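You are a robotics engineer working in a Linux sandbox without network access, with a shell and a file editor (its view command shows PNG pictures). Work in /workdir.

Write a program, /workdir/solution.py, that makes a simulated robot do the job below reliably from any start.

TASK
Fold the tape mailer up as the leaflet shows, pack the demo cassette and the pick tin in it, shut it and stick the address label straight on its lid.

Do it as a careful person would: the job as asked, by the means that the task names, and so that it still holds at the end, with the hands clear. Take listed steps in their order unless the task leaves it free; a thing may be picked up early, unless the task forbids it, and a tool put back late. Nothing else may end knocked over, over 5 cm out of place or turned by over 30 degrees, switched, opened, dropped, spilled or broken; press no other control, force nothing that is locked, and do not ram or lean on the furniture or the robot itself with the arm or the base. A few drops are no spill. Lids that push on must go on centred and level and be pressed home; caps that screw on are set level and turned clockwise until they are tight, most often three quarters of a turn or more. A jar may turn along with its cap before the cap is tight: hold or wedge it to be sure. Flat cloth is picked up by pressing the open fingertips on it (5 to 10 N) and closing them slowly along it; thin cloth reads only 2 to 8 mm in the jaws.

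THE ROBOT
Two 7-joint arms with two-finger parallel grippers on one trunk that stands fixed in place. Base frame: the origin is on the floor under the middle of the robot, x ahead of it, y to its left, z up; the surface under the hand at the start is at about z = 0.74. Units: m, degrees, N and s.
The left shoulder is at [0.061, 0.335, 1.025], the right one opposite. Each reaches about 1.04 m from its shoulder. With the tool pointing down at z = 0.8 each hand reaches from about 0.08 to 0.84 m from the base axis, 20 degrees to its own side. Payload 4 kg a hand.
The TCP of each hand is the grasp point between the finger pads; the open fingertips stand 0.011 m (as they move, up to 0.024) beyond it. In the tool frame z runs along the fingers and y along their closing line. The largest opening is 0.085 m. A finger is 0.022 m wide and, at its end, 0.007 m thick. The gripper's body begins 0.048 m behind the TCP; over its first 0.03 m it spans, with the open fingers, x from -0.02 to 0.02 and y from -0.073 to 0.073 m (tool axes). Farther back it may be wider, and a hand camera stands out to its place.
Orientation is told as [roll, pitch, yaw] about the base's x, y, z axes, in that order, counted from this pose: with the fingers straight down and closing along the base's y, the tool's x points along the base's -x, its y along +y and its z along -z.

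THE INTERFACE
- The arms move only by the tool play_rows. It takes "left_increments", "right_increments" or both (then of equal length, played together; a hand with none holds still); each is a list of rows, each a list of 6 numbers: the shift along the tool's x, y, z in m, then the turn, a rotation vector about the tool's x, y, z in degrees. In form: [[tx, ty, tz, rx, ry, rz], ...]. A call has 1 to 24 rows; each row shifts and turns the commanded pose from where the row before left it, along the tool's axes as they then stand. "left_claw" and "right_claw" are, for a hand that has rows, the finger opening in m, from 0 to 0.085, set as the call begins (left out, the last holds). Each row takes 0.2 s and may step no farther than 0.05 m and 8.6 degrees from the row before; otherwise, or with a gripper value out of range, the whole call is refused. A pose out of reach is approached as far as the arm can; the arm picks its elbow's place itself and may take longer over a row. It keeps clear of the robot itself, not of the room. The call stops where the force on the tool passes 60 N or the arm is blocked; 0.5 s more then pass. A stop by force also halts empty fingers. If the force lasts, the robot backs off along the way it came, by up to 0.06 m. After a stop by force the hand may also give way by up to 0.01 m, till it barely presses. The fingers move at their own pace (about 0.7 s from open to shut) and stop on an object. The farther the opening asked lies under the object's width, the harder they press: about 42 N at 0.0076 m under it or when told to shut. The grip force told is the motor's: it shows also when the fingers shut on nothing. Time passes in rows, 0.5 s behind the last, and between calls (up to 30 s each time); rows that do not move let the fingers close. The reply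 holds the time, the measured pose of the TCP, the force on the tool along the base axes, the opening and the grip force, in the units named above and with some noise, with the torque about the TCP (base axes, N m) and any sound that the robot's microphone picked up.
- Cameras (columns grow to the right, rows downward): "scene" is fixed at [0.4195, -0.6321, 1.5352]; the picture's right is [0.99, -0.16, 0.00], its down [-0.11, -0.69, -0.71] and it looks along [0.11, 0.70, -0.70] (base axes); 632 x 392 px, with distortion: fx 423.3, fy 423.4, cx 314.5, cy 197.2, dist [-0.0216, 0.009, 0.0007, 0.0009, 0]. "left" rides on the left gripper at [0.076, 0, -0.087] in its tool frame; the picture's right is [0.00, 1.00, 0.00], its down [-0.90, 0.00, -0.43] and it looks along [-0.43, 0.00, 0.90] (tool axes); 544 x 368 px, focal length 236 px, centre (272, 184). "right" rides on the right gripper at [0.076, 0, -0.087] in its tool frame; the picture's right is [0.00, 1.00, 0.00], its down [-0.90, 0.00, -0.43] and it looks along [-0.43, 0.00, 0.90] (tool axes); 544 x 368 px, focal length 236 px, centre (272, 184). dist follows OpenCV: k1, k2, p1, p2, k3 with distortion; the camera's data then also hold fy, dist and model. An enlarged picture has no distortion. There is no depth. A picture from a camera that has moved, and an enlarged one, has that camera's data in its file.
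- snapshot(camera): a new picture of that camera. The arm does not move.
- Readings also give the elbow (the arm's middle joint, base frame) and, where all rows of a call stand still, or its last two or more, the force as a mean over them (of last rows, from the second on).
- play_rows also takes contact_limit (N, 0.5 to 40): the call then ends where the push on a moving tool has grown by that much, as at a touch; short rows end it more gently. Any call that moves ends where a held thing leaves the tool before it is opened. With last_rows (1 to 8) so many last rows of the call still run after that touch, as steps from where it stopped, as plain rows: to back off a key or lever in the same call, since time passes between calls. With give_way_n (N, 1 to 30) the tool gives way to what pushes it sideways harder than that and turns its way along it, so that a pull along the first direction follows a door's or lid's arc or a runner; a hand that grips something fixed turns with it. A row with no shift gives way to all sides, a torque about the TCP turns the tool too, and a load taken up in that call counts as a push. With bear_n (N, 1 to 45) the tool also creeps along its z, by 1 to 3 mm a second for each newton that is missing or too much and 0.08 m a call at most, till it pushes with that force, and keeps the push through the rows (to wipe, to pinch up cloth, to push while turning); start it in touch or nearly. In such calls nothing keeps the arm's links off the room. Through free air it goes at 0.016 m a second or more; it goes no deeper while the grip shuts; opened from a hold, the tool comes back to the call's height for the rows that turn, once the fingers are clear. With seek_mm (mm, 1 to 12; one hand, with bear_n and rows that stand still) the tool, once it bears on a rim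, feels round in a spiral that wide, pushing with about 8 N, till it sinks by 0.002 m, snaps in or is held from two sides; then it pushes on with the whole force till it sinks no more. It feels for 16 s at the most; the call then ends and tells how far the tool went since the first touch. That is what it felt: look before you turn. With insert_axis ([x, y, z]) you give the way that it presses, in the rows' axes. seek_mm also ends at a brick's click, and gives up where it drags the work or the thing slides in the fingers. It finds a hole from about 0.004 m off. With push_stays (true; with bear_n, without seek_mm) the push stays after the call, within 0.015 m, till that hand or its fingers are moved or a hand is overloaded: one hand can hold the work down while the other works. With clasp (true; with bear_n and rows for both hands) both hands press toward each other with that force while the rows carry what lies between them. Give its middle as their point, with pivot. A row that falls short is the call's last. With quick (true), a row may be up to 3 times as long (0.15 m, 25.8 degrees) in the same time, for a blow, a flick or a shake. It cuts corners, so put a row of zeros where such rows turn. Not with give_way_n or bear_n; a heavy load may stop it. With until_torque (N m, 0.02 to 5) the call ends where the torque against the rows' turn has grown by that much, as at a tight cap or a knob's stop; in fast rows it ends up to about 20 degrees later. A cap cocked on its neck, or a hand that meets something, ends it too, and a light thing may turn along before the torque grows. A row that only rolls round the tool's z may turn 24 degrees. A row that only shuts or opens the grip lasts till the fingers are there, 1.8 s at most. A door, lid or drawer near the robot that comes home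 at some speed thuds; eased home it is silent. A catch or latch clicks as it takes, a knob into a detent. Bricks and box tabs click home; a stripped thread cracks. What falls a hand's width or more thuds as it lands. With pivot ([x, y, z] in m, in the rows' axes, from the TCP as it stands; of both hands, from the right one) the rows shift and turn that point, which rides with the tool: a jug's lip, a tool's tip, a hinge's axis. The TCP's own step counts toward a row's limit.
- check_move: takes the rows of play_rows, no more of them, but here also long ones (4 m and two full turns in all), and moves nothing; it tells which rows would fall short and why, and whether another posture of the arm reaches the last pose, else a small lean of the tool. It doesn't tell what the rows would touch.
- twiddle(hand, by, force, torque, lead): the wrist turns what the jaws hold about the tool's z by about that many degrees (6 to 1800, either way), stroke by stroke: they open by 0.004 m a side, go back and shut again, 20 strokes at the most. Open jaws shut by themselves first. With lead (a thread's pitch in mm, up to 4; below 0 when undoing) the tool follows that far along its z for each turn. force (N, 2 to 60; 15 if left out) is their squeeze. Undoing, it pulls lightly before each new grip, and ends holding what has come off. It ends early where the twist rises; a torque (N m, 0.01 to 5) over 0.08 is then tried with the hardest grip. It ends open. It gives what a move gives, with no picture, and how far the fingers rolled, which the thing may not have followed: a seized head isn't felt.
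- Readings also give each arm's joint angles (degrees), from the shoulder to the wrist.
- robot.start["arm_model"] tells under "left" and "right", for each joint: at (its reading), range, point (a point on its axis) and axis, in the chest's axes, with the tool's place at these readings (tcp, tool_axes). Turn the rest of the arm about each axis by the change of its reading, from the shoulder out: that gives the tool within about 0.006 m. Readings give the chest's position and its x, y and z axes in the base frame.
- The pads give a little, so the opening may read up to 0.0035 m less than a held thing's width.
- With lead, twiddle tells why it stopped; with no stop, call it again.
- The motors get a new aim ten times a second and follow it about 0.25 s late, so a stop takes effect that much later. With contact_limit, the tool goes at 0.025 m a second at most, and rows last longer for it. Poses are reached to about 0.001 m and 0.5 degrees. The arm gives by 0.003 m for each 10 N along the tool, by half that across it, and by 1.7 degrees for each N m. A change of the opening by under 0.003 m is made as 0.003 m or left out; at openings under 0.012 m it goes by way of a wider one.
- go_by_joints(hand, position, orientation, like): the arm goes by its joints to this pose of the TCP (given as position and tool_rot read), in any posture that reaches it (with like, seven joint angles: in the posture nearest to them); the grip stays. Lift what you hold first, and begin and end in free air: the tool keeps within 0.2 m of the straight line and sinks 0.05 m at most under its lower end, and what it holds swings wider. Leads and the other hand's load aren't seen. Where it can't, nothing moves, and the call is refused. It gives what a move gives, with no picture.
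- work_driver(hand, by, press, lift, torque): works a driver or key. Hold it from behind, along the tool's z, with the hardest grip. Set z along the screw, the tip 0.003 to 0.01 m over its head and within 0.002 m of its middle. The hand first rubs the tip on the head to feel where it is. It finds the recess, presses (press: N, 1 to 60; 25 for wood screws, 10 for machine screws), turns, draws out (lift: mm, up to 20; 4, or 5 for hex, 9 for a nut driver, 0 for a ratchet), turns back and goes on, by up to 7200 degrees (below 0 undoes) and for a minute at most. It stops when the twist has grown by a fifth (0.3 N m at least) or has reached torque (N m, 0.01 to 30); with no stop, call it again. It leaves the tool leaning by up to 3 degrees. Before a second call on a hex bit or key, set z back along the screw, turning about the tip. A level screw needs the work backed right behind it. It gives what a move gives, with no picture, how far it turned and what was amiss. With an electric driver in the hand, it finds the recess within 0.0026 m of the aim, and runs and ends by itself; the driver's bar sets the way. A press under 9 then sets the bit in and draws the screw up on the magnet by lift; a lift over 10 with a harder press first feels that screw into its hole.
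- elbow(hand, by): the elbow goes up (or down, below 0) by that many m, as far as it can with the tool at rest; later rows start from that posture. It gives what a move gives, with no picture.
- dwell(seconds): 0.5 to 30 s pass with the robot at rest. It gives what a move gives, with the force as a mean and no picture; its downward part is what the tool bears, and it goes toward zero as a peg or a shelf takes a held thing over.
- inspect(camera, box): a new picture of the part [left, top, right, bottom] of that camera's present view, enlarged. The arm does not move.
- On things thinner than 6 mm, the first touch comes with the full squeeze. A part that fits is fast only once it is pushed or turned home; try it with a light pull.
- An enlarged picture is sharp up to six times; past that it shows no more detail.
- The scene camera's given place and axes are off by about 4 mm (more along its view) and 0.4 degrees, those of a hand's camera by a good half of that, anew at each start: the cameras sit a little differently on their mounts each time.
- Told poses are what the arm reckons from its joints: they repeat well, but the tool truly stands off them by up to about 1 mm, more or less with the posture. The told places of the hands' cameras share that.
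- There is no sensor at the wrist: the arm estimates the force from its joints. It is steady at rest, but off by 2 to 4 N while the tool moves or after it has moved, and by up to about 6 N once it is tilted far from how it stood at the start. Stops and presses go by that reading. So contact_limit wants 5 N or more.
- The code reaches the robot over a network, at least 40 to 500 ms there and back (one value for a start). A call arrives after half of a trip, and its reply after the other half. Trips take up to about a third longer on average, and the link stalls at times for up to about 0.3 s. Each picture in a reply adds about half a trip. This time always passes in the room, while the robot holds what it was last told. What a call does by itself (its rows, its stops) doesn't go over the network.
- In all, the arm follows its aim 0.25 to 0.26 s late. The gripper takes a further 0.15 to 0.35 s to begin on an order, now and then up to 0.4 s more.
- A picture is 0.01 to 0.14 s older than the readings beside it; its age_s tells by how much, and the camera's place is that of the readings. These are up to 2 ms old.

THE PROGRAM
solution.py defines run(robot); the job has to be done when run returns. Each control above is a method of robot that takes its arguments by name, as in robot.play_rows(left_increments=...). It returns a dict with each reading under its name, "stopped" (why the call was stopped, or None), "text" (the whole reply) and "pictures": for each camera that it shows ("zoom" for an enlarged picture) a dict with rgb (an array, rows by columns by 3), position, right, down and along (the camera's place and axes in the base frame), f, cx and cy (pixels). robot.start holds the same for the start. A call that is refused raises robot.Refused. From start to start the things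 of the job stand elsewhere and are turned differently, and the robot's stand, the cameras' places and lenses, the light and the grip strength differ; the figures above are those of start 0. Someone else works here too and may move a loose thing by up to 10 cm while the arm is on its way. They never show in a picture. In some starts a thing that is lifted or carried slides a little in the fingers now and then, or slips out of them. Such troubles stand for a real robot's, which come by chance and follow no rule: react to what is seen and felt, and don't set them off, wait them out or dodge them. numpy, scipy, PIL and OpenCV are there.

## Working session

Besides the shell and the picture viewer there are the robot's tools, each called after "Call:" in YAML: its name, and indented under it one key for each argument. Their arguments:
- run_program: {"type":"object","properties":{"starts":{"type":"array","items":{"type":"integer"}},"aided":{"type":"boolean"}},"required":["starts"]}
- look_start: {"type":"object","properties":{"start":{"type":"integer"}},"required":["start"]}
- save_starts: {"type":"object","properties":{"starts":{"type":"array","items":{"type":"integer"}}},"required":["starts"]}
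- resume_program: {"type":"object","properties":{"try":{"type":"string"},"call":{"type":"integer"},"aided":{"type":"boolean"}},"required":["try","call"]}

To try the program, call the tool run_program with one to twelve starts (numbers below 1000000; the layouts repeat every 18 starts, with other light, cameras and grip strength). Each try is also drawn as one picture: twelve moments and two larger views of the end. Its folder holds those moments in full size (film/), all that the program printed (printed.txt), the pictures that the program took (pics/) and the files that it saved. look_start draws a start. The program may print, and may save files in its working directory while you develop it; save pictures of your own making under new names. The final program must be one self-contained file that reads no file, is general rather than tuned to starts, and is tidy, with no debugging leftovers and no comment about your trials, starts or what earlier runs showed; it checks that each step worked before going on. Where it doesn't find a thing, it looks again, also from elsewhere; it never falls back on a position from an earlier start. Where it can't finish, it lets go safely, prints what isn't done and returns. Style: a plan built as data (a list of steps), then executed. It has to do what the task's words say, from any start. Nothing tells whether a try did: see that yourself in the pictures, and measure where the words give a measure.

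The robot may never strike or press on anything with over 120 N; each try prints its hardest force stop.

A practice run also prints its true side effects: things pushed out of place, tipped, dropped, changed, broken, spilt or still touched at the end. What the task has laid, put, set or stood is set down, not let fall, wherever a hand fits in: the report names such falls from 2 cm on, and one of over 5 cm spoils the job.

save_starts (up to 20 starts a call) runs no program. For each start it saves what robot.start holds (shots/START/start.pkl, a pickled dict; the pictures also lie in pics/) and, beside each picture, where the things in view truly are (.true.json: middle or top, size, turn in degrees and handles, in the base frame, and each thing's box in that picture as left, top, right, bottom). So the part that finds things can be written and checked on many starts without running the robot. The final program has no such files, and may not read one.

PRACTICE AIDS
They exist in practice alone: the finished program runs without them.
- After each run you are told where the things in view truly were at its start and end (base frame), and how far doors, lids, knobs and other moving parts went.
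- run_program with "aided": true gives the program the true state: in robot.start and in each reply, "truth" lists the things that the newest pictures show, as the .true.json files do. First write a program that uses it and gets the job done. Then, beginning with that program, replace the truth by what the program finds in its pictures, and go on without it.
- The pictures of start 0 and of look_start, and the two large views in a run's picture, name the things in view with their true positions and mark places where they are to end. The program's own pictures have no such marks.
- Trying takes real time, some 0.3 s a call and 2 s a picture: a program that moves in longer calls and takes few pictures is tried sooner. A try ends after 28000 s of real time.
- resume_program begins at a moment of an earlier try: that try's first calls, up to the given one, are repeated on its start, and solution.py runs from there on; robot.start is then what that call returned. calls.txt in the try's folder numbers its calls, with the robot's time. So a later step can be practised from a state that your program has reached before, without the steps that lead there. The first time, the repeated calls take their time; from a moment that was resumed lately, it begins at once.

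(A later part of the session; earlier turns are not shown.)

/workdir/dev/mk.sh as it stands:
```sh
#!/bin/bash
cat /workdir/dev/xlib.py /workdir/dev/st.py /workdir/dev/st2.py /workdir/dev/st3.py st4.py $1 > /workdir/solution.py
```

View /tmp/a.png

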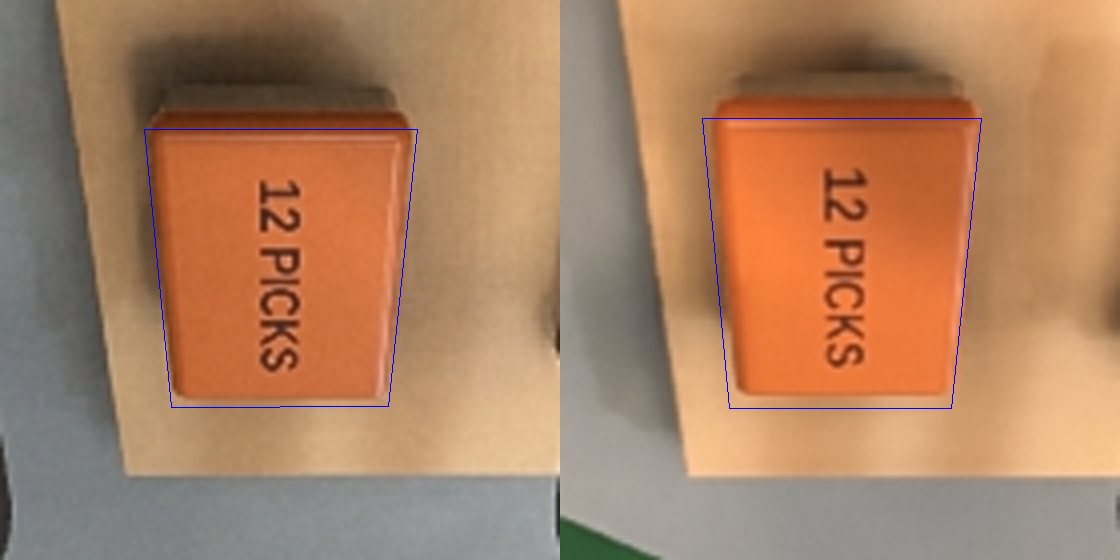

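```bash
cd /workdir/src; ls; wc -l p*.py; cat mk.sh; cat p1_base.py
```

```text
all.py
data.py
dbg.py
e_survey.py
ed.py
mk.sh
p1_base.py
p2_vision.py
p3_arms.py
p4_room.py
p5_motions.py
p6_job.py
sim.py
t1.py
t10.py
t11.py
t12.py
t13.py
t14.py
t15.py
t2.py
t3.py
t4.py
t5.py
t6.py
t7.py
t8.py
t9.py
x0.py
x1.py
x2.py
  264 p1_base.py
  257 p2_vision.py
  227 p3_arms.py
  111 p4_room.py
  434 p5_motions.py
  442 p6_job.py
 1735 total
#!/bin/bash
# mk.sh [final | "PYTHON SETTINGS"]
cd /workdir/src
cat p1_base.py p2_vision.py p3_arms.py p4_room.py p5_motions.py p6_job.py > all.py
if [ "$1" = final ]; then cp all.py ../solution.py; else (cat all.py; echo; echo "RESUME=None; UPTO=99; EXTRA=None"; echo "$1"; cat dbg.py) > ../solution.py; fi
python3 -m pyflakes all.py 2>/dev/null
python3 -c "exec(open('/workdir/solution.py').read().replace('open(\'log.txt\'','open(\'/tmp/log.txt\''))"
"""Fold the tape mailer, pack it, shut it and stick the label on.

Lengths are in mm and angles in degrees. The mailer's frame lies on the table under the middle of
its base, with y toward the lid. Every motion is written in that frame (or in the frame of the thing
that is picked up), rehearsed to find a spot on the table where it is in reach and clear of
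everything, played, and then checked with the hands' cameras. The plan is the list PLAN at the end.
"""
import contextlib
import itertools
import re
from collections import namedtuple
from functools import lru_cache, partial

import cv2
import numpy as np
from scipy import ndimage, optimize, sparse, spatial
from scipy.spatial.transform import Rotation

X, Y, Z = np.eye(3)
SIDE = {'left': 1, 'right': -1}
OTHER = {'left': 'right', 'right': 'left'}
SHOULDER = {hand: np.array([61.0, 335.0 * s, 1025.0]) for hand, s in SIDE.items()}
WRIST = 309.0                    # from the TCP back to the middle of the wrist
REACH = (265.0, 730.0)           # from the shoulder to the middle of the wrist
TWIST = 150.0                    # of the camera, from the line shoulder to hand
TABLE_HEIGHT = 740.0             # nominal; measured at the start


class Failed(Exception):
    """A step did not do what it should."""


# ------------------------------------------------------------------------------------- geometry

def cos(angle):
    return np.cos(np.radians(angle))


def sin(angle):
    return np.sin(np.radians(angle))


def wrap(angle):
    return (angle + 180) % 360 - 180


def unit(vector):
    return np.asarray(vector, float) / np.linalg.norm(vector)


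def turn(axis, angle):
    return Rotation.from_rotvec(unit(axis) * np.radians(angle)).as_matrix()


def heading(vector):
    return np.degrees(np.arctan2(vector[..., 1], vector[..., 0]))


def level(angle):
    return np.array([cos(angle), sin(angle), 0.0])


def lean(x=0, y=0):
    """The way up an arm that leans by these angles toward x and toward y."""
    return unit([np.tan(np.radians(x)), np.tan(np.radians(y)), 1])


def tilted(toward, angle):
    return unit(toward) * sin(angle) + Z * cos(angle)


def rectangle(length, width):
    return np.array([(1, 1), (-1, 1), (-1, -1), (1, -1)]) * (length / 2, width / 2)


def along_outline(corners, spacing):
    """Points along a closed polygon, and the direction of the side that each lies on."""
    points, directions = [], []
    for a, b in zip(corners, np.roll(corners, -1, axis=0)):
        n = max(1, int(np.linalg.norm(b - a) / spacing))
        points += [a + (b - a) * (k + 0.5) / n for k in range(n)]
        directions += [unit(b - a)] * n
    return np.array(points), np.array(directions)


class Pose(namedtuple('Pose', 'at axes')):
    """The TCP's place and the tool's axes (columns)."""

    def shifted(self, by):
        return Pose(self.at + by, self.axes)

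    def backed(self, distance, rise=0):
        return self.shifted(Z * rise - self.axes[:, 2] * distance)


class Frame:
    """A level frame in the base frame."""

    def __init__(self, x, y, z, yaw):
        self.origin, self.yaw = np.array([x, y, z], float), float(yaw)
        self.axes = np.column_stack([level(yaw), level(yaw + 90), Z])

    def points(self, local):
        return np.asarray(local) @ self.axes.T + self.origin

    def pose(self, local):
        return Pose(self.points(local.at), self.axes @ local.axes)

    def local(self, pose):
        return Pose((pose.at - self.origin) @ self.axes, self.axes.T @ pose.axes)


BASE = Frame(0, 0, 0, 0)


# ----------------------------------------------------------------------------------------- hand

TIP_CORNERS = np.array([(8, 6.5, 0), (11, 6.5, -4), (11, 13, -6.5)])


def tip_length(gap):
    """How far the fingertips stand beyond the TCP at this opening."""
    return np.interp(gap, [0, 20, 40, 60, 75, 85], [24, 23.5, 21.8, 18.5, 14.5, 11])


def tip_at(point, up, camera, gap=0, finger=None):
    """The pose that has the middle of the fingertips (or the pad on the side `finger`) at point."""
    z = -unit(up)
    x = unit(camera - z * np.dot(camera, z))
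    y = np.cross(z, x)
    at = np.asarray(point, float) - z * tip_length(gap)
    if finger is not None:
        at -= y * np.sign(y @ finger) * gap / 2
    return Pose(at, np.column_stack([x, y, z]))


def tip_on(point, normal, up, camera):
    """The pose that sets the shut fingertips on a surface."""
    x, y, _ = tip_at(point, up, camera).axes.T
    return tip_at(point + normal * (11 * abs(normal @ x) + 6.5 * abs(normal @ y)), up, camera)


def tip_against(point, normal, up, camera, gap=0, finger=None):
    """The pose that puts the shut fingertips, or one finger, against card whose middle is at point."""
    axes = tip_at(point, up, camera).axes
    x, y, z = -normal @ axes
    across = abs(y) if finger is None else max(np.sign(axes[:, 1] @ finger) * y, 0)
    return tip_at(point + normal * (max(TIP_CORNERS @ [abs(x), across, z]) + CARD / 2), up, camera, gap, finger)


def block(xs, ys, zs):
    return np.array(list(itertools.product(xs, ys, zs)), float)


@lru_cache(None)
def hand_pieces(gap):
    """The hand and wrist as convex pieces, in the tool's axes."""
    tip, pad, knuckle = tip_length(gap), gap / 2, (61 + gap / 7, -64 + gap / 8.5)
    pieces = [block((-20, 20), (-41, 41), (-103, -48)), block((62, 97), (-21, 21), (-116, -84)),
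              block((-52, -30), (-20, 20), (-121, -84)), block((30, 77), (-46, 46), (-166, -140)),
              np.array([level(a) * r + Z * z for a in range(0, 360, 45) for r, z in ((38, -95), (46, -140), (46, -340))])]
    for s in (1, -1):
        pieces.append(np.vstack([block((-11, 11), (s * pad, s * (pad + 6.5)), [tip]),
                                 block((-11, 11), (s * pad, s * (pad + 13)), (tip - 7, tip - 40))]))
        pieces.append(np.vstack([block((-13, 13), (s * pad, s * (pad + 13)), [tip - 40]),
                                 block((-20, 20), (s * 10, s * knuckle[0]), (knuckle[1], knuckle[1] - 10))]))
    return pieces


def thinned(points, cell):
    """The first point in each cell."""
    return points[np.unique(np.round(points / cell) @ (1, 1e3, 1e6), return_index=True)[1]]


@lru_cache(None)
def hand_cloud(gap):
    lines = [np.linspace(a, b, int(np.linalg.norm(b - a) / 6) + 2)
             for piece in hand_pieces(gap) for a, b in itertools.combinations(piece, 2)]
    return thinned(np.vstack(hand_pieces(gap) + lines), 16)


@lru_cache(None)
def hand_tree(gap):
    return spatial.cKDTree(hand_cloud(gap))


def reach_margin(hand, wrists, cameras):
    """How far (mm) the arm is from its limits, for wrist middles and camera directions in the base frame."""
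    arm = wrists - SHOULDER[hand]
    length = np.linalg.norm(arm, axis=-1)
    twist = np.abs(wrap(heading(cameras) - heading(arm)))
    return np.minimum(np.minimum(length - REACH[0], REACH[1] - length), 3 * (TWIST - twist))


def ease(hand, pose):
    """The same for a pose in the base frame, with room to lift."""
    return reach_margin(hand, pose.backed(WRIST, 20).at, pose.axes[:, 0])


# --------------------------------------------------------------------------------------- mailer

CARD = 2.5
Panel = namedtuple('Panel', 'parent hinge outward outline')


def mirrored(half):
    return np.array(half + [(-x, y) for x, y in reversed(half)], float)


def mailer_panels():
    """The blank as it lies flat; a parent comes before the panels that hang on it."""
    panels = {
        'base': Panel(None, None, None, rectangle(167, 98)),
        'front': Panel('base', -49, -Y, mirrored([(80.5, -104.3), (80.5, -49)])),
        'back': Panel('base', 49, Y, mirrored([(80.5, 49), (80.5, 104)])),
        'lid': Panel('back', 104, Y, mirrored([(72.2, 104), (72.2, 198.6)])),
        'tuck': Panel('lid', 198.6, Y, mirrored([(67.5, 198.6), (67.5, 228), (66, 236), (62, 242), (56, 246), (48, 247.6)]))}
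    ear = np.array([(80, 52), (121, 52), (125, 56.5), (125, 86), (100, 101), (80, 102)])
    one_side = {
        'front ear': ('front', 80, ear * (1, -1)),
        'back ear': ('back', 80, ear),
        'outer wall': ('base', 83.5, [(83.5, 49), (89, 50.5), (138.6, 50.5), (138.6, -50.5), (89, -50.5), (83.5, -49)]),
        'wall top': ('outer wall', 138.6, [(138.6, 46.5), (145.2, 46.5), (145.2, -46.5), (138.6, -46.5)]),
        'inner wall': ('wall top', 145.2, [(145.2, 46.5), (198, 43.5), (198, -43.5), (145.2, -46.5)]),
        'wing': ('lid', 72.2, [(72.2, 106.5), (86, 111), (92, 115), (118, 147), (118, 176), (72.2, 192)])}
    for hand, s in SIDE.items():
        for name, (parent, hinge, outline) in one_side.items():
            parent = f'{hand} {parent}' if parent in one_side else parent
            panels[f'{hand} {name}'] = Panel(parent, s * hinge, s * X, np.array(outline) * (s, 1))
    return panels


PANELS = mailer_panels()      # 'left' and 'right' are the robot's, with the lid toward it
HINGES = list(PANELS)[1:]
RIMS = [along_outline(panel.outline, 5) for panel in PANELS.values()]
RIM_PANEL = np.concatenate([[k] * len(points) for k, (points, _) in enumerate(RIMS)])
RIM_POINTS, RIM_WAYS = (np.pad(np.vstack(part), ((0, 0), (0, 1))) for part in zip(*RIMS))


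def panel_poses(frame, folds):
    """For each panel, the axes and origin that take its flat outline to where it is at these folds."""
    poses = {'base': (frame.axes, frame.points(Z * CARD / 2))}
    for name in HINGES:
        parent, hinge, out, _ = PANELS[name]
        c, s = cos(folds[name]), sin(folds[name])
        fold = np.eye(3) + np.outer(out * (c - 1) + Z * s, out) + np.outer(Z * (c - 1) - out * s, Z)
        pivot = np.abs(out) * hinge
        axes, origin = poses[parent]
        poses[name] = (axes @ fold, origin + axes @ (pivot - fold @ pivot))
    return [np.array(part) for part in zip(*poses.values())]


def mailer_rims(frame, folds):
    """Points along the middle of every panel's edge, the edge's direction there and the panel's normal."""
    axes, origins = (part[RIM_PANEL] for part in panel_poses(frame, folds))
    return np.einsum('nij,nj->ni', axes, RIM_POINTS) + origins, np.einsum('nij,nj->ni', axes, RIM_WAYS), axes[:, :, 2]


def mailer_pieces(frame, folds):
    """The corners of each panel, with its thickness."""
    return [np.vstack([panel.outline @ axes[:, :2].T + origin + axes[:, 2] * s * CARD / 2 for s in (1, -1)])
            for panel, axes, origin in zip(PANELS.values(), *panel_poses(frame, folds))]
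```

```bash
cd /workdir/src; cat p2_vision.py
```

```text
# --------------------------------------------------------------------------------------- vision

def sample(image, pixels):
    """The image's values at pixels (column, row); 0 outside it."""
    flat = pixels.reshape(-1, 2)
    values = ndimage.map_coordinates(image, [flat[:, 1], flat[:, 0]], order=1, mode='constant', output=np.float32)
    return values.reshape(pixels.shape[:-1])


def table_tint(views):
    """The table's colour (logs of red and green over blue): the bluest large part of its middle."""
    xs, ys = np.arange(450, 720, 5), np.arange(-300, 300, 5)
    colours = np.stack([from_above(views, [view.colours[k] * view.seen for view in views], xs, ys, TABLE_HEIGHT)
                        for k in range(3)], axis=-1).reshape(-1, 3)
    logs = np.log(colours[colours.min(axis=1) > 70])
    tints = logs[:, :2] - logs[:, 2:]
    low, high = np.percentile(tints[:, 0], [10, 35])
    return np.median(tints[(tints[:, 0] >= low) & (tints[:, 0] <= high)], axis=0)


class View:
    """One picture of a hand's camera. mount is that camera's shift and turn on its seat."""

    def __init__(self, hand, picture, mount, hidden_by):
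        self.hand, self.mount = hand, mount
        self.centre = np.array(picture['position']) * 1000
        self.axes = np.array([picture['right'], picture['down'], picture['along']])
        self.focal, self.middle = picture['f'], np.array([picture['cx'], picture['cy']]) - 0.5
        self.size = picture['rgb'].shape[:2]
        self.colours = np.moveaxis(cv2.GaussianBlur(picture['rgb'].astype(np.float32), (0, 0), 0.6) + 2, 2, 0)
        robot = ndimage.binary_dilation(self.silhouette(hidden_by), iterations=4)
        self.seen = (~robot & (self.colours.max(axis=0) > 32)).astype(np.float32)

    def balance(self, tint):
        """Tell the colours against the table's."""
        red, green, blue = self.colours / np.exp([*tint, 0]).astype(np.float32)[:, None, None]
        self.warm = np.log(red / blue) / 0.6           # 0 on the table, 1 on card and wood
        self.orange = np.log(red / green) / 0.27       # 1 on card and wood, 2 on the tin
        greyish = (np.abs(self.warm) < 0.2) & (self.seen > 0)
        usual = min(np.percentile(blue[greyish], 60), 205) if greyish.any() else 160
        self.pale = blue / usual                       # 1 on the table, over 1.2 on white paper
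        self.excess = (red - blue) / usual             # 0 on the table, whatever its shade
        self.card = np.clip((self.warm - 0.55) / 0.2, -1, 1) * self.seen
        return self

    def in_camera(self, points, mount=None):
        mount = self.mount if mount is None else mount
        local = (points - self.centre) @ self.axes.T - mount[:3]
        return local + np.cross(local, np.radians(mount[3:]))

    def project(self, points, mount=None):
        local = self.in_camera(points, mount)
        return self.middle + self.focal * local[..., :2] / np.maximum(local[..., 2:], 5)

    def silhouette(self, pieces, scale=1):
        mask = np.zeros([int(n * scale) for n in self.size], np.uint8)
        for piece in pieces:
            piece = piece[self.in_camera(piece)[:, 2] > 15]
            if len(piece) > 2:
                pixels = ((self.project(piece) + 0.5) * scale - 0.5) * 8
                cv2.fillConvexPoly(mask, cv2.convexHull(np.round(pixels).astype(np.int32)), 1, shift=3)
        return mask


def looks_like_card(view):
    return view.card


def looks_like_table(view):
    grey = (np.abs(view.warm) < 0.2) & (np.abs(view.orange) < 0.45) & (view.pale > 0.6) & (view.pale < 1.28)
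    return ndimage.binary_opening(grey & (view.seen > 0), iterations=2).astype(np.float32)


def looks_orange(view):
    """More orange than card or wood; where red is washed out, than the wood in the same light."""
    washed = (view.colours[0] > 240) & (view.warm > 0.4)
    wood = np.percentile(view.orange[washed], 25) if washed.any() else 1
    least = np.interp(view.colours[0], [215, 245], [1.3, np.clip(wood + 0.35, 0.6, 1.3)])
    return (np.clip((view.orange - least) / 0.2, -1, 1) * view.seen).astype(np.float32)


def looks_pale(view):
    return np.clip((view.pale - 1.12) / 0.08, -1, 1) * view.seen


def from_above(views, images, xs, ys, z):
    """Each view's image laid on the level grid xs by ys at height z."""
    grid = np.stack(np.meshgrid(xs, ys, [z], indexing='ij'), axis=-1)[:, :, 0]
    return np.array([sample(image, view.project(grid)) for view, image in zip(views, images)])


def mean_from_above(views, looks, xs, ys, z):
    """How each cell of a level grid looks, over the views that see it, and how many do."""
    seen = from_above(views, [view.seen for view in views], xs, ys, z).sum(axis=0)
    return from_above(views, [looks(view) for view in views], xs, ys, z).sum(axis=0) / np.maximum(seen, 1), seen


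def find_flat(views, looks, outlines, heights, area, cell, yaws):
    """The best place for a flat shape that looks so while its surroundings do not: (frame, contrast)."""
    radius = int(max(np.linalg.norm(outline, axis=1).max() for outline in outlines) / cell) + 5
    xs, ys = (np.arange(low - radius * cell, high + (radius + 1) * cell, cell) for low, high in area)
    templates = []
    for yaw in yaws:
        inside = np.zeros((2 * radius + 1,) * 2, np.uint8)
        for outline in outlines:
            corners = outline @ Frame(0, 0, 0, yaw).axes[:2, :2].T / cell + radius
            cv2.fillConvexPoly(inside, np.round(corners[:, ::-1] * 8).astype(np.int32), 1, shift=3)
        ring = ndimage.binary_dilation(inside, iterations=4) & (inside == 0)
        templates.append((inside / inside.sum() - ring / ring.sum()).astype(np.float32) / 2)
    best = (None, -np.inf)
    for z in heights:
        evidence = mean_from_above(views, looks, xs, ys, z)[0]
        for yaw, template in zip(yaws, templates):
            _, contrast, _, (j, i) = cv2.minMaxLoc(cv2.matchTemplate(evidence, template, cv2.TM_CCORR))
            if contrast > best[1]:
                best = (Frame(xs[i + radius], ys[j + radius], z, yaw), contrast)
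    return best


def fit_top(views, looks, size, frame, slack=3.0):
    """Settle a rectangle of this size on the edges of what looks so: (frame, contrast)."""
    images = [cv2.GaussianBlur(looks(view), (0, 0), 0.8) for view in views]
    points, ways = along_outline(rectangle(*size), 2.5)
    out = ways[:, ::-1] * (1, -1)
    bands = np.pad([points + out * d for d in (-3.5, -1.5, 1.5, 3.5)], ((0, 0), (0, 0), (0, 1)))

    def contrast(values):
        world = Frame(*values).points(bands)
        steps = [sample(image, view.project(world)) for view, image in zip(views, images)]
        seen = sum(sample(view.seen, view.project(world)).mean() for view in views)
        return sum(step[:2].mean() - step[2:].mean() for step in steps) / (2 * max(seen, 0.7))

    start = np.array([*frame.origin, frame.yaw])
    found = optimize.minimize(lambda v: 0.01 * ((v[2] - start[2]) / slack) ** 2 - contrast(v), start, method='Nelder-Mead',
                              options={'initial_simplex': start + np.vstack([np.zeros(4), 3 * np.eye(4)]), 'xatol': 0.1})
    return Frame(*found.x), contrast(found.x)


def check_top(view, size, frame):
    """Where a top of one colour lies, in any shade, that is expected at about this frame; None if none is there."""
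    rim = np.pad(along_outline(rectangle(*np.subtract(size, 4)), 4)[0], ((0, 0), (0, 1)))
    unlike = np.linalg.norm([channel - np.median(sample(channel, view.project(frame.points(rim * 0.9))))
                             for channel in np.log(view.colours)], axis=0)
    alike = (np.clip((0.24 - unlike) / 0.1, -1, 1) * view.seen).astype(np.float32)
    top, contrast = fit_top([view], lambda _: alike, size, frame, 0.3)
    return top if contrast > 0.3 and sample(alike, view.project(top.points(rim))).mean() > 0.6 else None


Thing = namedtuple('Thing', 'name looks size height')
TIN = Thing('pick tin', looks_orange, (58, 40), 18)
CASSETTE = Thing('cassette', looks_pale, (97, 17), 70)       # it is known by the white part of its spine
LABEL = Thing('address label', looks_pale, (80, 56), 76)     # on its feeder
BOARD = 11


def find_thing(views, thing, table, near, span):
    """The frame of a thing's top, on the table or on the wooden board: (frame, contrast)."""
    area = [(middle - span, middle + span) for middle in near[:2]]
    heights = table + thing.height + np.array([0] if thing is LABEL else [0, BOARD])
    top = find_flat(views, thing.looks, [rectangle(*thing.size)], heights, area, 3, range(0, 180, 6))[0]
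    if thing is not LABEL:
        ring = np.pad(along_outline(rectangle(*np.add(thing.size, 22)), 4)[0], ((0, 0), (0, 1)), constant_values=-thing.height)
        wooden = sum(sample(view.seen * (view.warm > 0.5), view.project(top.points(ring))).sum() for view in views)
        bare = sum(sample(looks_like_table(view), view.project(top.points(ring))).sum() for view in views)
        top.origin[2] = heights[int(wooden > bare)]
    return fit_top(views, thing.looks, thing.size, top, 3 if thing is LABEL else 0.3)


def unpack(values):
    return Frame(*values[:4]), dict(zip(HINGES, values[4:]))


def pack(frame, folds):
    return np.array([*frame.origin, frame.yaw, *(folds[name] for name in HINGES)], float)


def cover_card(views, values, options):
    """Try each option (a place in values, changes to it) and keep what covers most card and least else."""
    images = [cv2.resize(view.card, None, fx=0.5, fy=0.5, interpolation=cv2.INTER_AREA) for view in views]

    def cover(trial):
        pieces = mailer_pieces(*unpack(trial))
        return sum(image[view.silhouette(pieces, 0.5) > 0].sum() for view, image in zip(views, images))

    for place, changes in options:
        trials = values + np.outer([0, *changes], np.arange(len(values)) == place)
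        values = max(trials, key=lambda trial: cover(trial) - 0.3 * abs(trial - values)[place] - 20 * (trial != values)[place])
    return values


def match_edges(view, values, window):
    """Pair the model's outline with the card's edges: (rim points, their faces, normals, edge pixels, tried)."""
    frame, folds = unpack(values)
    points, ways, normals = mailer_rims(frame, folds)
    pixels = view.project(points)
    across = (view.project(points + ways) - pixels)[:, ::-1] * (1, -1)
    across /= np.linalg.norm(across, axis=1, keepdims=True) + 1e-9
    mask = view.silhouette(mailer_pieces(frame, folds), 4)

    def covered(at):
        return sample(mask, (at + 0.5) * 4 - 0.5) > 0.5

    across *= np.where(covered(pixels + 3.5 * across), -1, 1)[:, None]
    faces = np.sign(np.sum((view.project(points + normals) - pixels) * across, axis=1)) * CARD / 2
    pixels = view.project(points + normals * faces[:, None])
    outer = ~covered(pixels + 0.5 * across) & ~covered(pixels + 4 * across) & covered(pixels - 3.5 * across)
    outer &= (sample(view.seen, pixels + 3 * across) > 0.9) & (sample(view.seen, pixels - 3 * across) > 0.9)
    chosen = np.flatnonzero(outer)
    offsets = np.arange(-window - 3, window + 3.1, 0.5)
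    lines = pixels[chosen, None] + offsets[:, None] * across[chosen, None]
    warm, excess, seen = (sample(image, lines) for image in (view.warm, view.excess, view.seen))
    inside, outside = warm[:, :-12], warm[:, 12:]
    edge = (inside > 0.7) & (outside < 0.4) & (warm[:, 6:-6] >= 0.5) & (warm[:, 7:-5] < 0.5)
    edge &= (seen[:, :-12] > 0.9) & (seen[:, 12:] > 0.9)
    nearest = np.argmin(np.where(edge, np.abs(offsets[6:-6]), np.inf), axis=1)
    rows = np.flatnonzero(edge.any(axis=1))
    span = nearest[rows, None] + np.arange(13)
    ramp = excess[rows[:, None], span]
    ramp = np.clip((ramp - ramp[:, -1:]) / np.maximum(ramp[:, :1] - ramp[:, -1:], 0.02), 0, 1)
    found = offsets[span[:, 0]] + 0.5 * (ramp.sum(axis=1) - 0.5)
    chosen, tried = chosen[rows], len(chosen)
    return chosen, faces[chosen], across[chosen], pixels[chosen] + found[:, None] * across[chosen], tried


def fit_mailer(views, values, spread, mounts=None):
    """Fit the model to the card's edges. Each value is held near its start by its spread; with
    mounts, the cameras' seats are fitted too. Gives the values, their doubt, and how many edges agree."""
    n, hands = len(values), list(mounts or ())
    start = np.concatenate([values] + [np.zeros(6) for _ in hands] + [np.zeros(len(views))])
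    spread = np.concatenate([spread] + [[2.5] * 3 + [0.3] * 3 for _ in hands] + [np.full(len(views), 0.15)])
    now = start.copy()

    def misfit(trial, matches):
        points, _, normals = mailer_rims(*unpack(trial[:n]))
        parts = []
        for view, swell, (chosen, faces, across, edges, _) in zip(views, trial[-len(views):], matches):
            mount = trial[n + 6 * hands.index(view.hand):][:6] if hands else None
            pixels = view.project(points[chosen] + normals[chosen] * faces[:, None], mount)
            parts.append(np.sum((pixels - edges) * across, axis=1) + swell)
        return np.concatenate(parts)

    for window in (12, 8, 5, 3, 3):
        matches = [match_edges(view, now[:n], window) for view in views]
        errors = misfit(now, matches)
        slopes = np.column_stack([misfit(now + step, matches) - errors for step in np.eye(len(now)) * 0.05]) / 0.05
        change = np.zeros(len(now))
        for _ in range(6):
            weights = 0.3 / (1 + ((errors + slopes @ change) / (window / 4)) ** 2) ** 2
            normal = slopes.T @ (slopes * weights[:, None]) + np.diag(spread ** -2.0)
            change = -np.linalg.solve(normal, slopes.T @ (weights * errors) + (now - start) / spread ** 2)
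        now += change
        for k, hand in enumerate(hands):
            mounts[hand][:] = now[n + 6 * k:][:6]
    agreeing = int(np.sum(np.abs(misfit(now, matches)) < 1.2))
    return now[:n], np.sqrt(np.diag(np.linalg.inv(normal)))[:n], agreeing / max(sum(match[-1] for match in matches), 1)
```

```bash
cd /workdir/src; cat p3_arms.py p4_room.py
```

```text
# ----------------------------------------------------------------------------------------- arms

def swing(a, b):
    return Rotation.from_matrix(a.axes.T @ b.axes).as_rotvec()


def between(a, b, count):
    shares = np.arange(1, count + 1)[:, None] / count
    turns = Rotation.from_rotvec(shares * swing(a, b)).as_matrix()
    return [Pose(at, a.axes @ part) for at, part in zip(a.at + shares * (b.at - a.at), turns)]


def within_reach(hand, pose):
    """The pose, shifted level toward the shoulder or away from it if the arm cannot reach it."""
    arm = pose.backed(WRIST).at - SHOULDER[hand]
    outward = np.hypot(*arm[:2])
    limits = np.sqrt(np.maximum(np.square(REACH) - arm[2] ** 2, 0))
    return pose.shifted(arm * (1, 1, 0) * (np.clip(outward, *limits) / outward - 1))


class Hands:
    """Both hands, moved along poses that are given in `frame`."""

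    def __init__(self, frame, aim):
        self.frame, self.aim = frame, dict(aim)
        self.gap = dict.fromkeys(SIDE, 0)
        self.pressing, self.gripping, self.clicked = {}, set(), False

    def rows(self, paths, step, degrees):
        """The paths cut into rows; the hands reach their poses together, and a shorter path waits at its end."""
        rows = {hand: [self.aim[hand]] for hand in paths}
        for k in range(max(map(len, paths.values()))):
            legs = {hand: (rows[hand][-1], path[min(k, len(path) - 1)]) for hand, path in paths.items()}
            needed = max(max(np.linalg.norm(b.at - a.at) / step, np.degrees(np.linalg.norm(swing(a, b))) / degrees)
                         for a, b in legs.values())
            for hand, leg in legs.items():
                rows[hand] += between(*leg, max(1, int(np.ceil(needed - 1e-6))))
        return {hand: poses[1:] for hand, poses in rows.items()}

    def move(self, paths, gaps=None, step=30):
        gaps = gaps or {}
        self.gap.update(gaps)
        self.gripping -= set(gaps)
        for hand in paths:
            self.pressing.pop(hand, None)
        self.follow({hand: [self.frame.pose(pose) for pose in path] for hand, path in paths.items()}, gaps, step)

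    def go(self, hand, *path, gap=None, step=30):
        self.move({hand: path}, None if gap is None else {hand: gap}, step)

    def here(self, hand):
        return self.frame.local(self.aim[hand])

    def jaws(self, hand, gap):
        self.go(hand, self.here(hand), gap=gap)

    def pinch(self, hand, thinnest, thickest):
        self.jaws(hand, 0)
        self.gripping.add(hand)
        self.expect_width(hand, thinnest, thickest)

    def press(self, hand, pose, depth, creep=0.0, step=8):
        """Aim under a surface and stay there. A pressing tip creeps away from the shoulder, so aim short."""
        relaxed, target = self.aim[hand], self.frame.pose(pose)
        inward = unit((SHOULDER[hand] - target.at) * (1, 1, 0))
        pressed = target.shifted((inward * creep - Z) * depth)
        self.follow({hand: [pressed]}, {}, step)
        self.pressing[hand] = (relaxed, pressed)

    def hold(self, hand, pose, force):
        """Press with about this force, so that no push is left along the surface."""
        free = self.force(hand)
        self.press(hand, pose, force / 1.4, creep=0.4)
        relaxed, pressed = self.pressing[hand]
        excess = self.force(hand) - free - Z * force
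        inward = unit((SHOULDER[hand] - pressed.at) * (1, 1, 0))
        pressed = pressed.shifted(np.clip(0.6 * excess - 0.24 * excess[2] * inward, -7, 7))
        self.follow({hand: [pressed]}, {}, 8)
        self.pressing[hand] = (relaxed, pressed)

    def bear(self, hand, pose, depth):
        """Aim under a pose, and tell how far the hand sinks below it."""
        self.go(hand, *[pose.shifted(Z * -depth)] * 2, step=10)
        return depth - self.give(hand)[2]

    def relax(self, hand):
        if hand in self.pressing:
            self.follow({hand: [self.pressing.pop(hand)[0]]}, {}, 12)

    def let_go(self, hand, back=60):
        """Take the load off, open if the jaws hold something, and back away along the fingers."""
        self.relax(hand)
        if hand in self.gripping or self.gap[hand]:
            self.jaws(hand, min(85, round(self.width(hand)) + 22))
        self.go(hand, self.here(hand).backed(back), self.here(hand).backed(back, 30), step=40)


class Arms(Hands):
    """The real hands."""

    def __init__(self, robot):
        self.robot, self.reading = robot, robot.start
        super().__init__(BASE, {hand: self.measured(hand) for hand in SIDE})

    def measured(self, hand):
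        axes = Rotation.from_euler('xyz', self.reading[f'{hand}_tool_rot'], degrees=True).as_matrix() * (-1, 1, -1)
        return Pose(np.array(self.reading[f'{hand}_position']) * 1000, axes)

    def width(self, hand):
        return self.reading[f'{hand}_finger_gap'] * 1000

    def force(self, hand):
        return np.array(self.reading[f'{hand}_force'])

    def give(self, hand):
        """How far the hand is held off its aim."""
        return (self.measured(hand).at - self.aim[hand].at) @ self.frame.axes

    def is_loaded(self, hand):
        return np.linalg.norm(self.give(hand)) > 2.1

    def expect_width(self, hand, thinnest, thickest):
        if not thinnest <= self.width(hand) <= thickest:
            raise Failed(f'the {hand} jaws read {self.width(hand):.1f} mm')

    def take_stock(self, hands=SIDE):
        self.aim.update({hand: self.measured(hand) for hand in hands})

    def note(self, reply):
        self.reading = reply
        self.clicked |= 'click' in reply['text']
        return reply

    def wait(self, seconds):
        self.note(self.robot.dwell(seconds=seconds))

    def follow(self, paths, gaps, step):
        rows = self.rows({hand: [within_reach(hand, pose) for pose in path] for hand, path in paths.items()}, step, 8.4)
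        for first in range(0, len(next(iter(rows.values()))), 24):
            order = {f'{hand}_claw': gap / 1000 for hand, gap in gaps.items()}
            for hand, poses in rows.items():
                poses = [self.aim[hand]] + poses[first:first + 24]
                order[f'{hand}_increments'] = [[*((b.at - a.at) @ a.axes / 1000).tolist(), *np.degrees(swing(a, b)).tolist()]
                                               for a, b in zip(poses, poses[1:])]
                self.aim[hand] = poses[-1]
            reply = self.note(self.robot.play_rows(**order))
            stopped = reply['stopped'] or ''.join(re.findall('out of reach.*', reply['text'])[:1])
            if stopped:
                played = first + self.recover(stopped)
                rest = {hand: poses[played:] for hand, poses in rows.items() if poses[played:]}
                return self.follow(rest, gaps, min(1.3 * step, 48)) if rest else None

    def recover(self, stopped):
        """Take up the hold again after a harmless stop, and tell how many rows are behind."""
        self.take_stock()
        short = re.search(r'short by ([\d.]+) m and ([\d.]+) degrees', stopped)
        if 'held thing' not in stopped and not (short and float(short[1]) < 0.02 and float(short[2]) < 8):
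            raise Failed(stopped)
        for hand, (_, pressed) in self.pressing.items():
            if np.linalg.norm(self.force(hand)) > 12:
                self.aim[hand] = pressed
            self.follow({hand: [pressed]}, {}, 8)
        return int(re.search(r'row (\d+)', stopped)[1]) - (not short)


class Rehearsal(Hands):
    """Hands that only note where some motions take them, in the mailer's frame."""

    def __init__(self, motions, folds, aim):
        super().__init__(BASE, aim)
        self.moments, self.poses = [], []
        for motion in filter(callable, motions):
            motion(self, folds)
        self.card = underside(mailer_rims(BASE, folds)[0], 12)
        self.swept = underside(np.vstack([hand_cloud(gap) @ pose.axes.T + pose.at for pose, gap in self.poses]))

    def width(self, hand):
        return self.gap[hand]

    def give(self, hand):
        return np.zeros(3)

    force = give

    def is_loaded(self, hand):
        return True

    def expect_width(self, hand, thinnest, thickest):
        self.gap[hand] = round((thinnest + thickest) / 2)

    def wait(self, seconds):
        pass

    def press(self, hand, pose, *_, **__):
        super().press(hand, pose, 0)

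    hold = press

    def bear(self, hand, pose, depth):
        return super().bear(hand, pose, 0)

    def follow(self, paths, gaps, step):
        rows = self.rows(paths, 35, 20)
        for poses in zip(*rows.values()):
            for hand, pose in zip(rows, poses):
                self.aim[hand] = pose
                self.poses.append((pose, self.gap[hand]))
            self.moments.append({hand: (self.aim[hand], self.gap[hand]) for hand in SIDE})

    def wrists(self, hand):
        """The wrist's places and the camera's directions."""
        poses = [moment[hand][0] for moment in self.moments]
        return np.array([pose.backed(WRIST).at for pose in poses]), np.array([pose.axes[:, 0] for pose in poses])

    def abreast(self, mailer):
        """How far the left wrist stays to the left of the right one."""
        return ((self.wrists('left')[0] - self.wrists('right')[0]) @ mailer.axes[1]).min()

    def apart(self):
        """The least distance between the hands, as far as it is small."""
        least = 60
        for (left, left_gap), (right, right_gap) in (moment.values() for moment in self.moments):
            cloud = (hand_cloud(right_gap) @ right.axes.T + right.at - left.at) @ left.axes
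            least = min(least, hand_tree(left_gap).query(cloud, distance_upper_bound=least)[0].min())
        return least


# ----------------------------------------------------------------------------------------- room

def dread(margin, scale):
    """A cost that is 1 at no margin and fades as the margin grows."""
    return np.exp(np.minimum(-margin / scale, 0)) + np.maximum(-margin / scale, 0)


def underside(cloud, cell=10):
    """The lowest points of a cloud, which are all that can meet things that stand on the table."""
    cloud = cloud[cloud[:, 2] < Room.ZS[-1]]
    return thinned(cloud[np.argsort(cloud[:, 2])], (cell, cell, np.inf))


class Room:
    """Where the table ends, and how far it is from anywhere to what stands on it."""

    CELL = 6
    XS, YS, ZS = np.arange(0, 1200, CELL), np.arange(-810, 810, CELL), np.arange(0, 330, CELL)

    def __init__(self, views, mailer, boxes):
        """boxes: (frame of the top, size) of the tall things that were made out."""
        self.table = mailer.origin[2]
        table, seen = mean_from_above(views, looks_like_table, self.XS, self.YS, self.table)
        wooden = mean_from_above(views, looks_like_card, self.XS, self.YS, self.table)[0] > 0
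        blank = self.covered([mailer.points(np.pad(panel.outline, ((0, 0), (0, 1)))) for panel in PANELS.values()])
        known = (seen > 0.9) & ~ndimage.binary_dilation(blank, iterations=2)
        ahead = np.abs(self.YS) < 300
        share = (table * known)[:, ahead].sum(axis=1) / np.maximum(known[:, ahead].sum(axis=1), 1)
        rise = np.convolve(share, [1] * 6 + [-1] * 6, 'same')
        self.edge = self.XS[np.argmax(np.where((self.XS > 180) & (self.XS < mailer.origin[0]), rise, -9))] - self.CELL / 2
        taken = ndimage.binary_opening(known & (table < 0.3) & (self.XS > self.edge + 12)[:, None], iterations=1)
        tall = ndimage.binary_fill_holes(np.pad(taken & ~wooden, ((0, 1), (0, 0)), constant_values=True))[:-1]
        heights = np.maximum(2 * self.CELL * ndimage.distance_transform_edt(tall), 24 * taken)
        for top, size in boxes:
            outline = top.points(np.pad(rectangle(*size), ((0, 0), (0, 1))))
            heights = np.maximum(heights, self.covered([outline]) * (top.origin[2] - self.table + 3))
        self.distance = (ndimage.distance_transform_edt(heights[:, :, None] <= self.ZS) - 0.5).astype(np.float32) * self.CELL

    def covered(self, outlines):
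        mask = np.zeros((len(self.XS), len(self.YS)), np.uint8)
        for outline in outlines:
            cells = (outline[:, 1::-1] - (self.YS[0], self.XS[0])) / self.CELL
            cv2.fillConvexPoly(mask, np.round(cells * 8).astype(np.int32), 1, shift=3)
        return mask

    def clearance(self, cloud, yaw, xs, ys):
        """How near a cloud comes to anything, with its frame turned by yaw and set at each of xs by ys."""
        x, y, z = (cloud @ Frame(0, 0, 0, yaw).axes.T).T
        i, j, k = (np.clip(np.round((values - grid[0]) / self.CELL), 0, len(grid) - 1).astype(int) for values, grid in
                   ((np.add.outer(xs, x), self.XS), (np.add.outer(ys, y), self.YS), (z, self.ZS)))
        return self.distance[i[:, None], j[None], k].min(axis=2)

    def reach(self, hand, wrists, cameras, yaw, xs, ys):
        axes = Frame(0, 0, 0, yaw).axes
        origins = np.stack(np.meshgrid(xs, ys, [self.table], indexing='ij'), axis=-1)
        return reach_margin(hand, wrists @ axes.T + origins, cameras @ axes.T).min(axis=2)

    def costs(self, rehearsal, yaws, xs, ys):
        """How awkward a rehearsed motion is with the mailer at each of yaws by xs by ys."""
        hands = rehearsal.swept
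        footing = np.vstack([hands[hands[:, 2] < 5], block((-85, 85), (-50, 50), [0])])
        wrists = {hand: rehearsal.wrists(hand) for hand in SIDE}
        costs = []
        for yaw in yaws:
            around = self.clearance(rehearsal.card, yaw, xs, ys)
            cost = dread(self.clearance(hands, yaw, xs, ys) - 6, 8) + dread(around - 4, 6) + 0.3 * dread(around, 50)
            cost += dread((footing @ level(-yaw)).min() + np.array(xs)[:, None] - self.edge - 6, 7)
            costs.append(cost + sum(dread(self.reach(hand, *wrists[hand], yaw, xs, ys), 14) for hand in SIDE))
        return np.array(costs)

    def route(self, start, goal, card, grip):
        """Frames along which the mailer can slide from start to goal, held at the point grip."""
        ends = np.array([[start.yaw, *start.origin[:2]], [start.yaw + wrap(goal.yaw - start.yaw), *goal.origin[:2]]])
        path = np.linspace(*ends, 25)
        if min(self.clearance(card, yaw, [x], [y]).item() for yaw, x, y in path) < 14:
            path = self.way_round(ends, card, grip)
        travel = np.cumsum(np.linalg.norm(np.diff(path, axis=0, prepend=path[:1]) * (3, 1, 1), axis=1))
        marks = np.linspace(0, travel[-1], int(travel[-1] / 18) + 2)
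        return [Frame(x, y, self.table, yaw) for yaw, x, y in zip(*(np.interp(marks, travel, part) for part in path.T))]

    def way_round(self, ends, card, grip):
        grids = ends[0, 0] + np.arange(-270, 271, 6), np.arange(330, 790, 10), np.arange(-280, 340, 10)
        yaws, xs, ys = grids
        costs = []
        for yaw in yaws[:60]:
            nearest = (card @ Frame(0, 0, 0, yaw).axes[0]).min() + xs[:, None]
            reach = np.max([self.reach(hand, [grip + Z * 333], level(-yaw), yaw, xs, ys) for hand in SIDE], axis=0)
            costs.append(1 + 40 * dread(self.clearance(card, yaw, xs, ys) - 4, 6) + np.maximum(self.edge - nearest, 0) / 60
                         + 20 * (dread(xs[:, None] - self.edge - 30, 12) + dread(nearest - 170, 12) + dread(reach, 10)))
        costs = np.array(costs)[np.arange(len(yaws)) % 60]
        nodes = np.arange(costs.size).reshape(costs.shape)
        links = []
        for step in list(itertools.product((-1, 0, 1), repeat=3))[14:]:
            a, b = (tuple(slice(max(0, -s * d), n - max(0, s * d)) for d, n in zip(step, costs.shape)) for s in (1, -1))
            links.append([((costs[a] + costs[b]) * np.linalg.norm(np.multiply(step, (15, 10, 10)))), nodes[a], nodes[b]])
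        weights, a, b = (np.concatenate([part.ravel() for part in parts]) for parts in zip(*links))

        def node(place):
            return nodes[tuple(np.abs(grid - value).argmin() for grid, value in zip(grids, place))]

        lengths, before = sparse.csgraph.dijkstra(sparse.csr_matrix((weights, (a, b)), (costs.size,) * 2), directed=False,
                                                  indices=node(ends[0]), return_predecessors=True)
        goal = min((ends[1] + (turns, 0, 0) for turns in (-360, 0, 360) if yaws[0] <= ends[1, 0] + turns <= yaws[-1]),
                   key=lambda place: lengths[node(place)])
        chain = [node(goal)]
        while before[chain[-1]] >= 0:
            chain.append(before[chain[-1]])
        path = np.column_stack([grid[index] for grid, index in zip(grids, np.unravel_index(chain[::-1], costs.shape))])
        return np.vstack([ends[0], ndimage.gaussian_filter1d(path, 1.2, axis=0, mode='nearest')[1:-1], goal])
```

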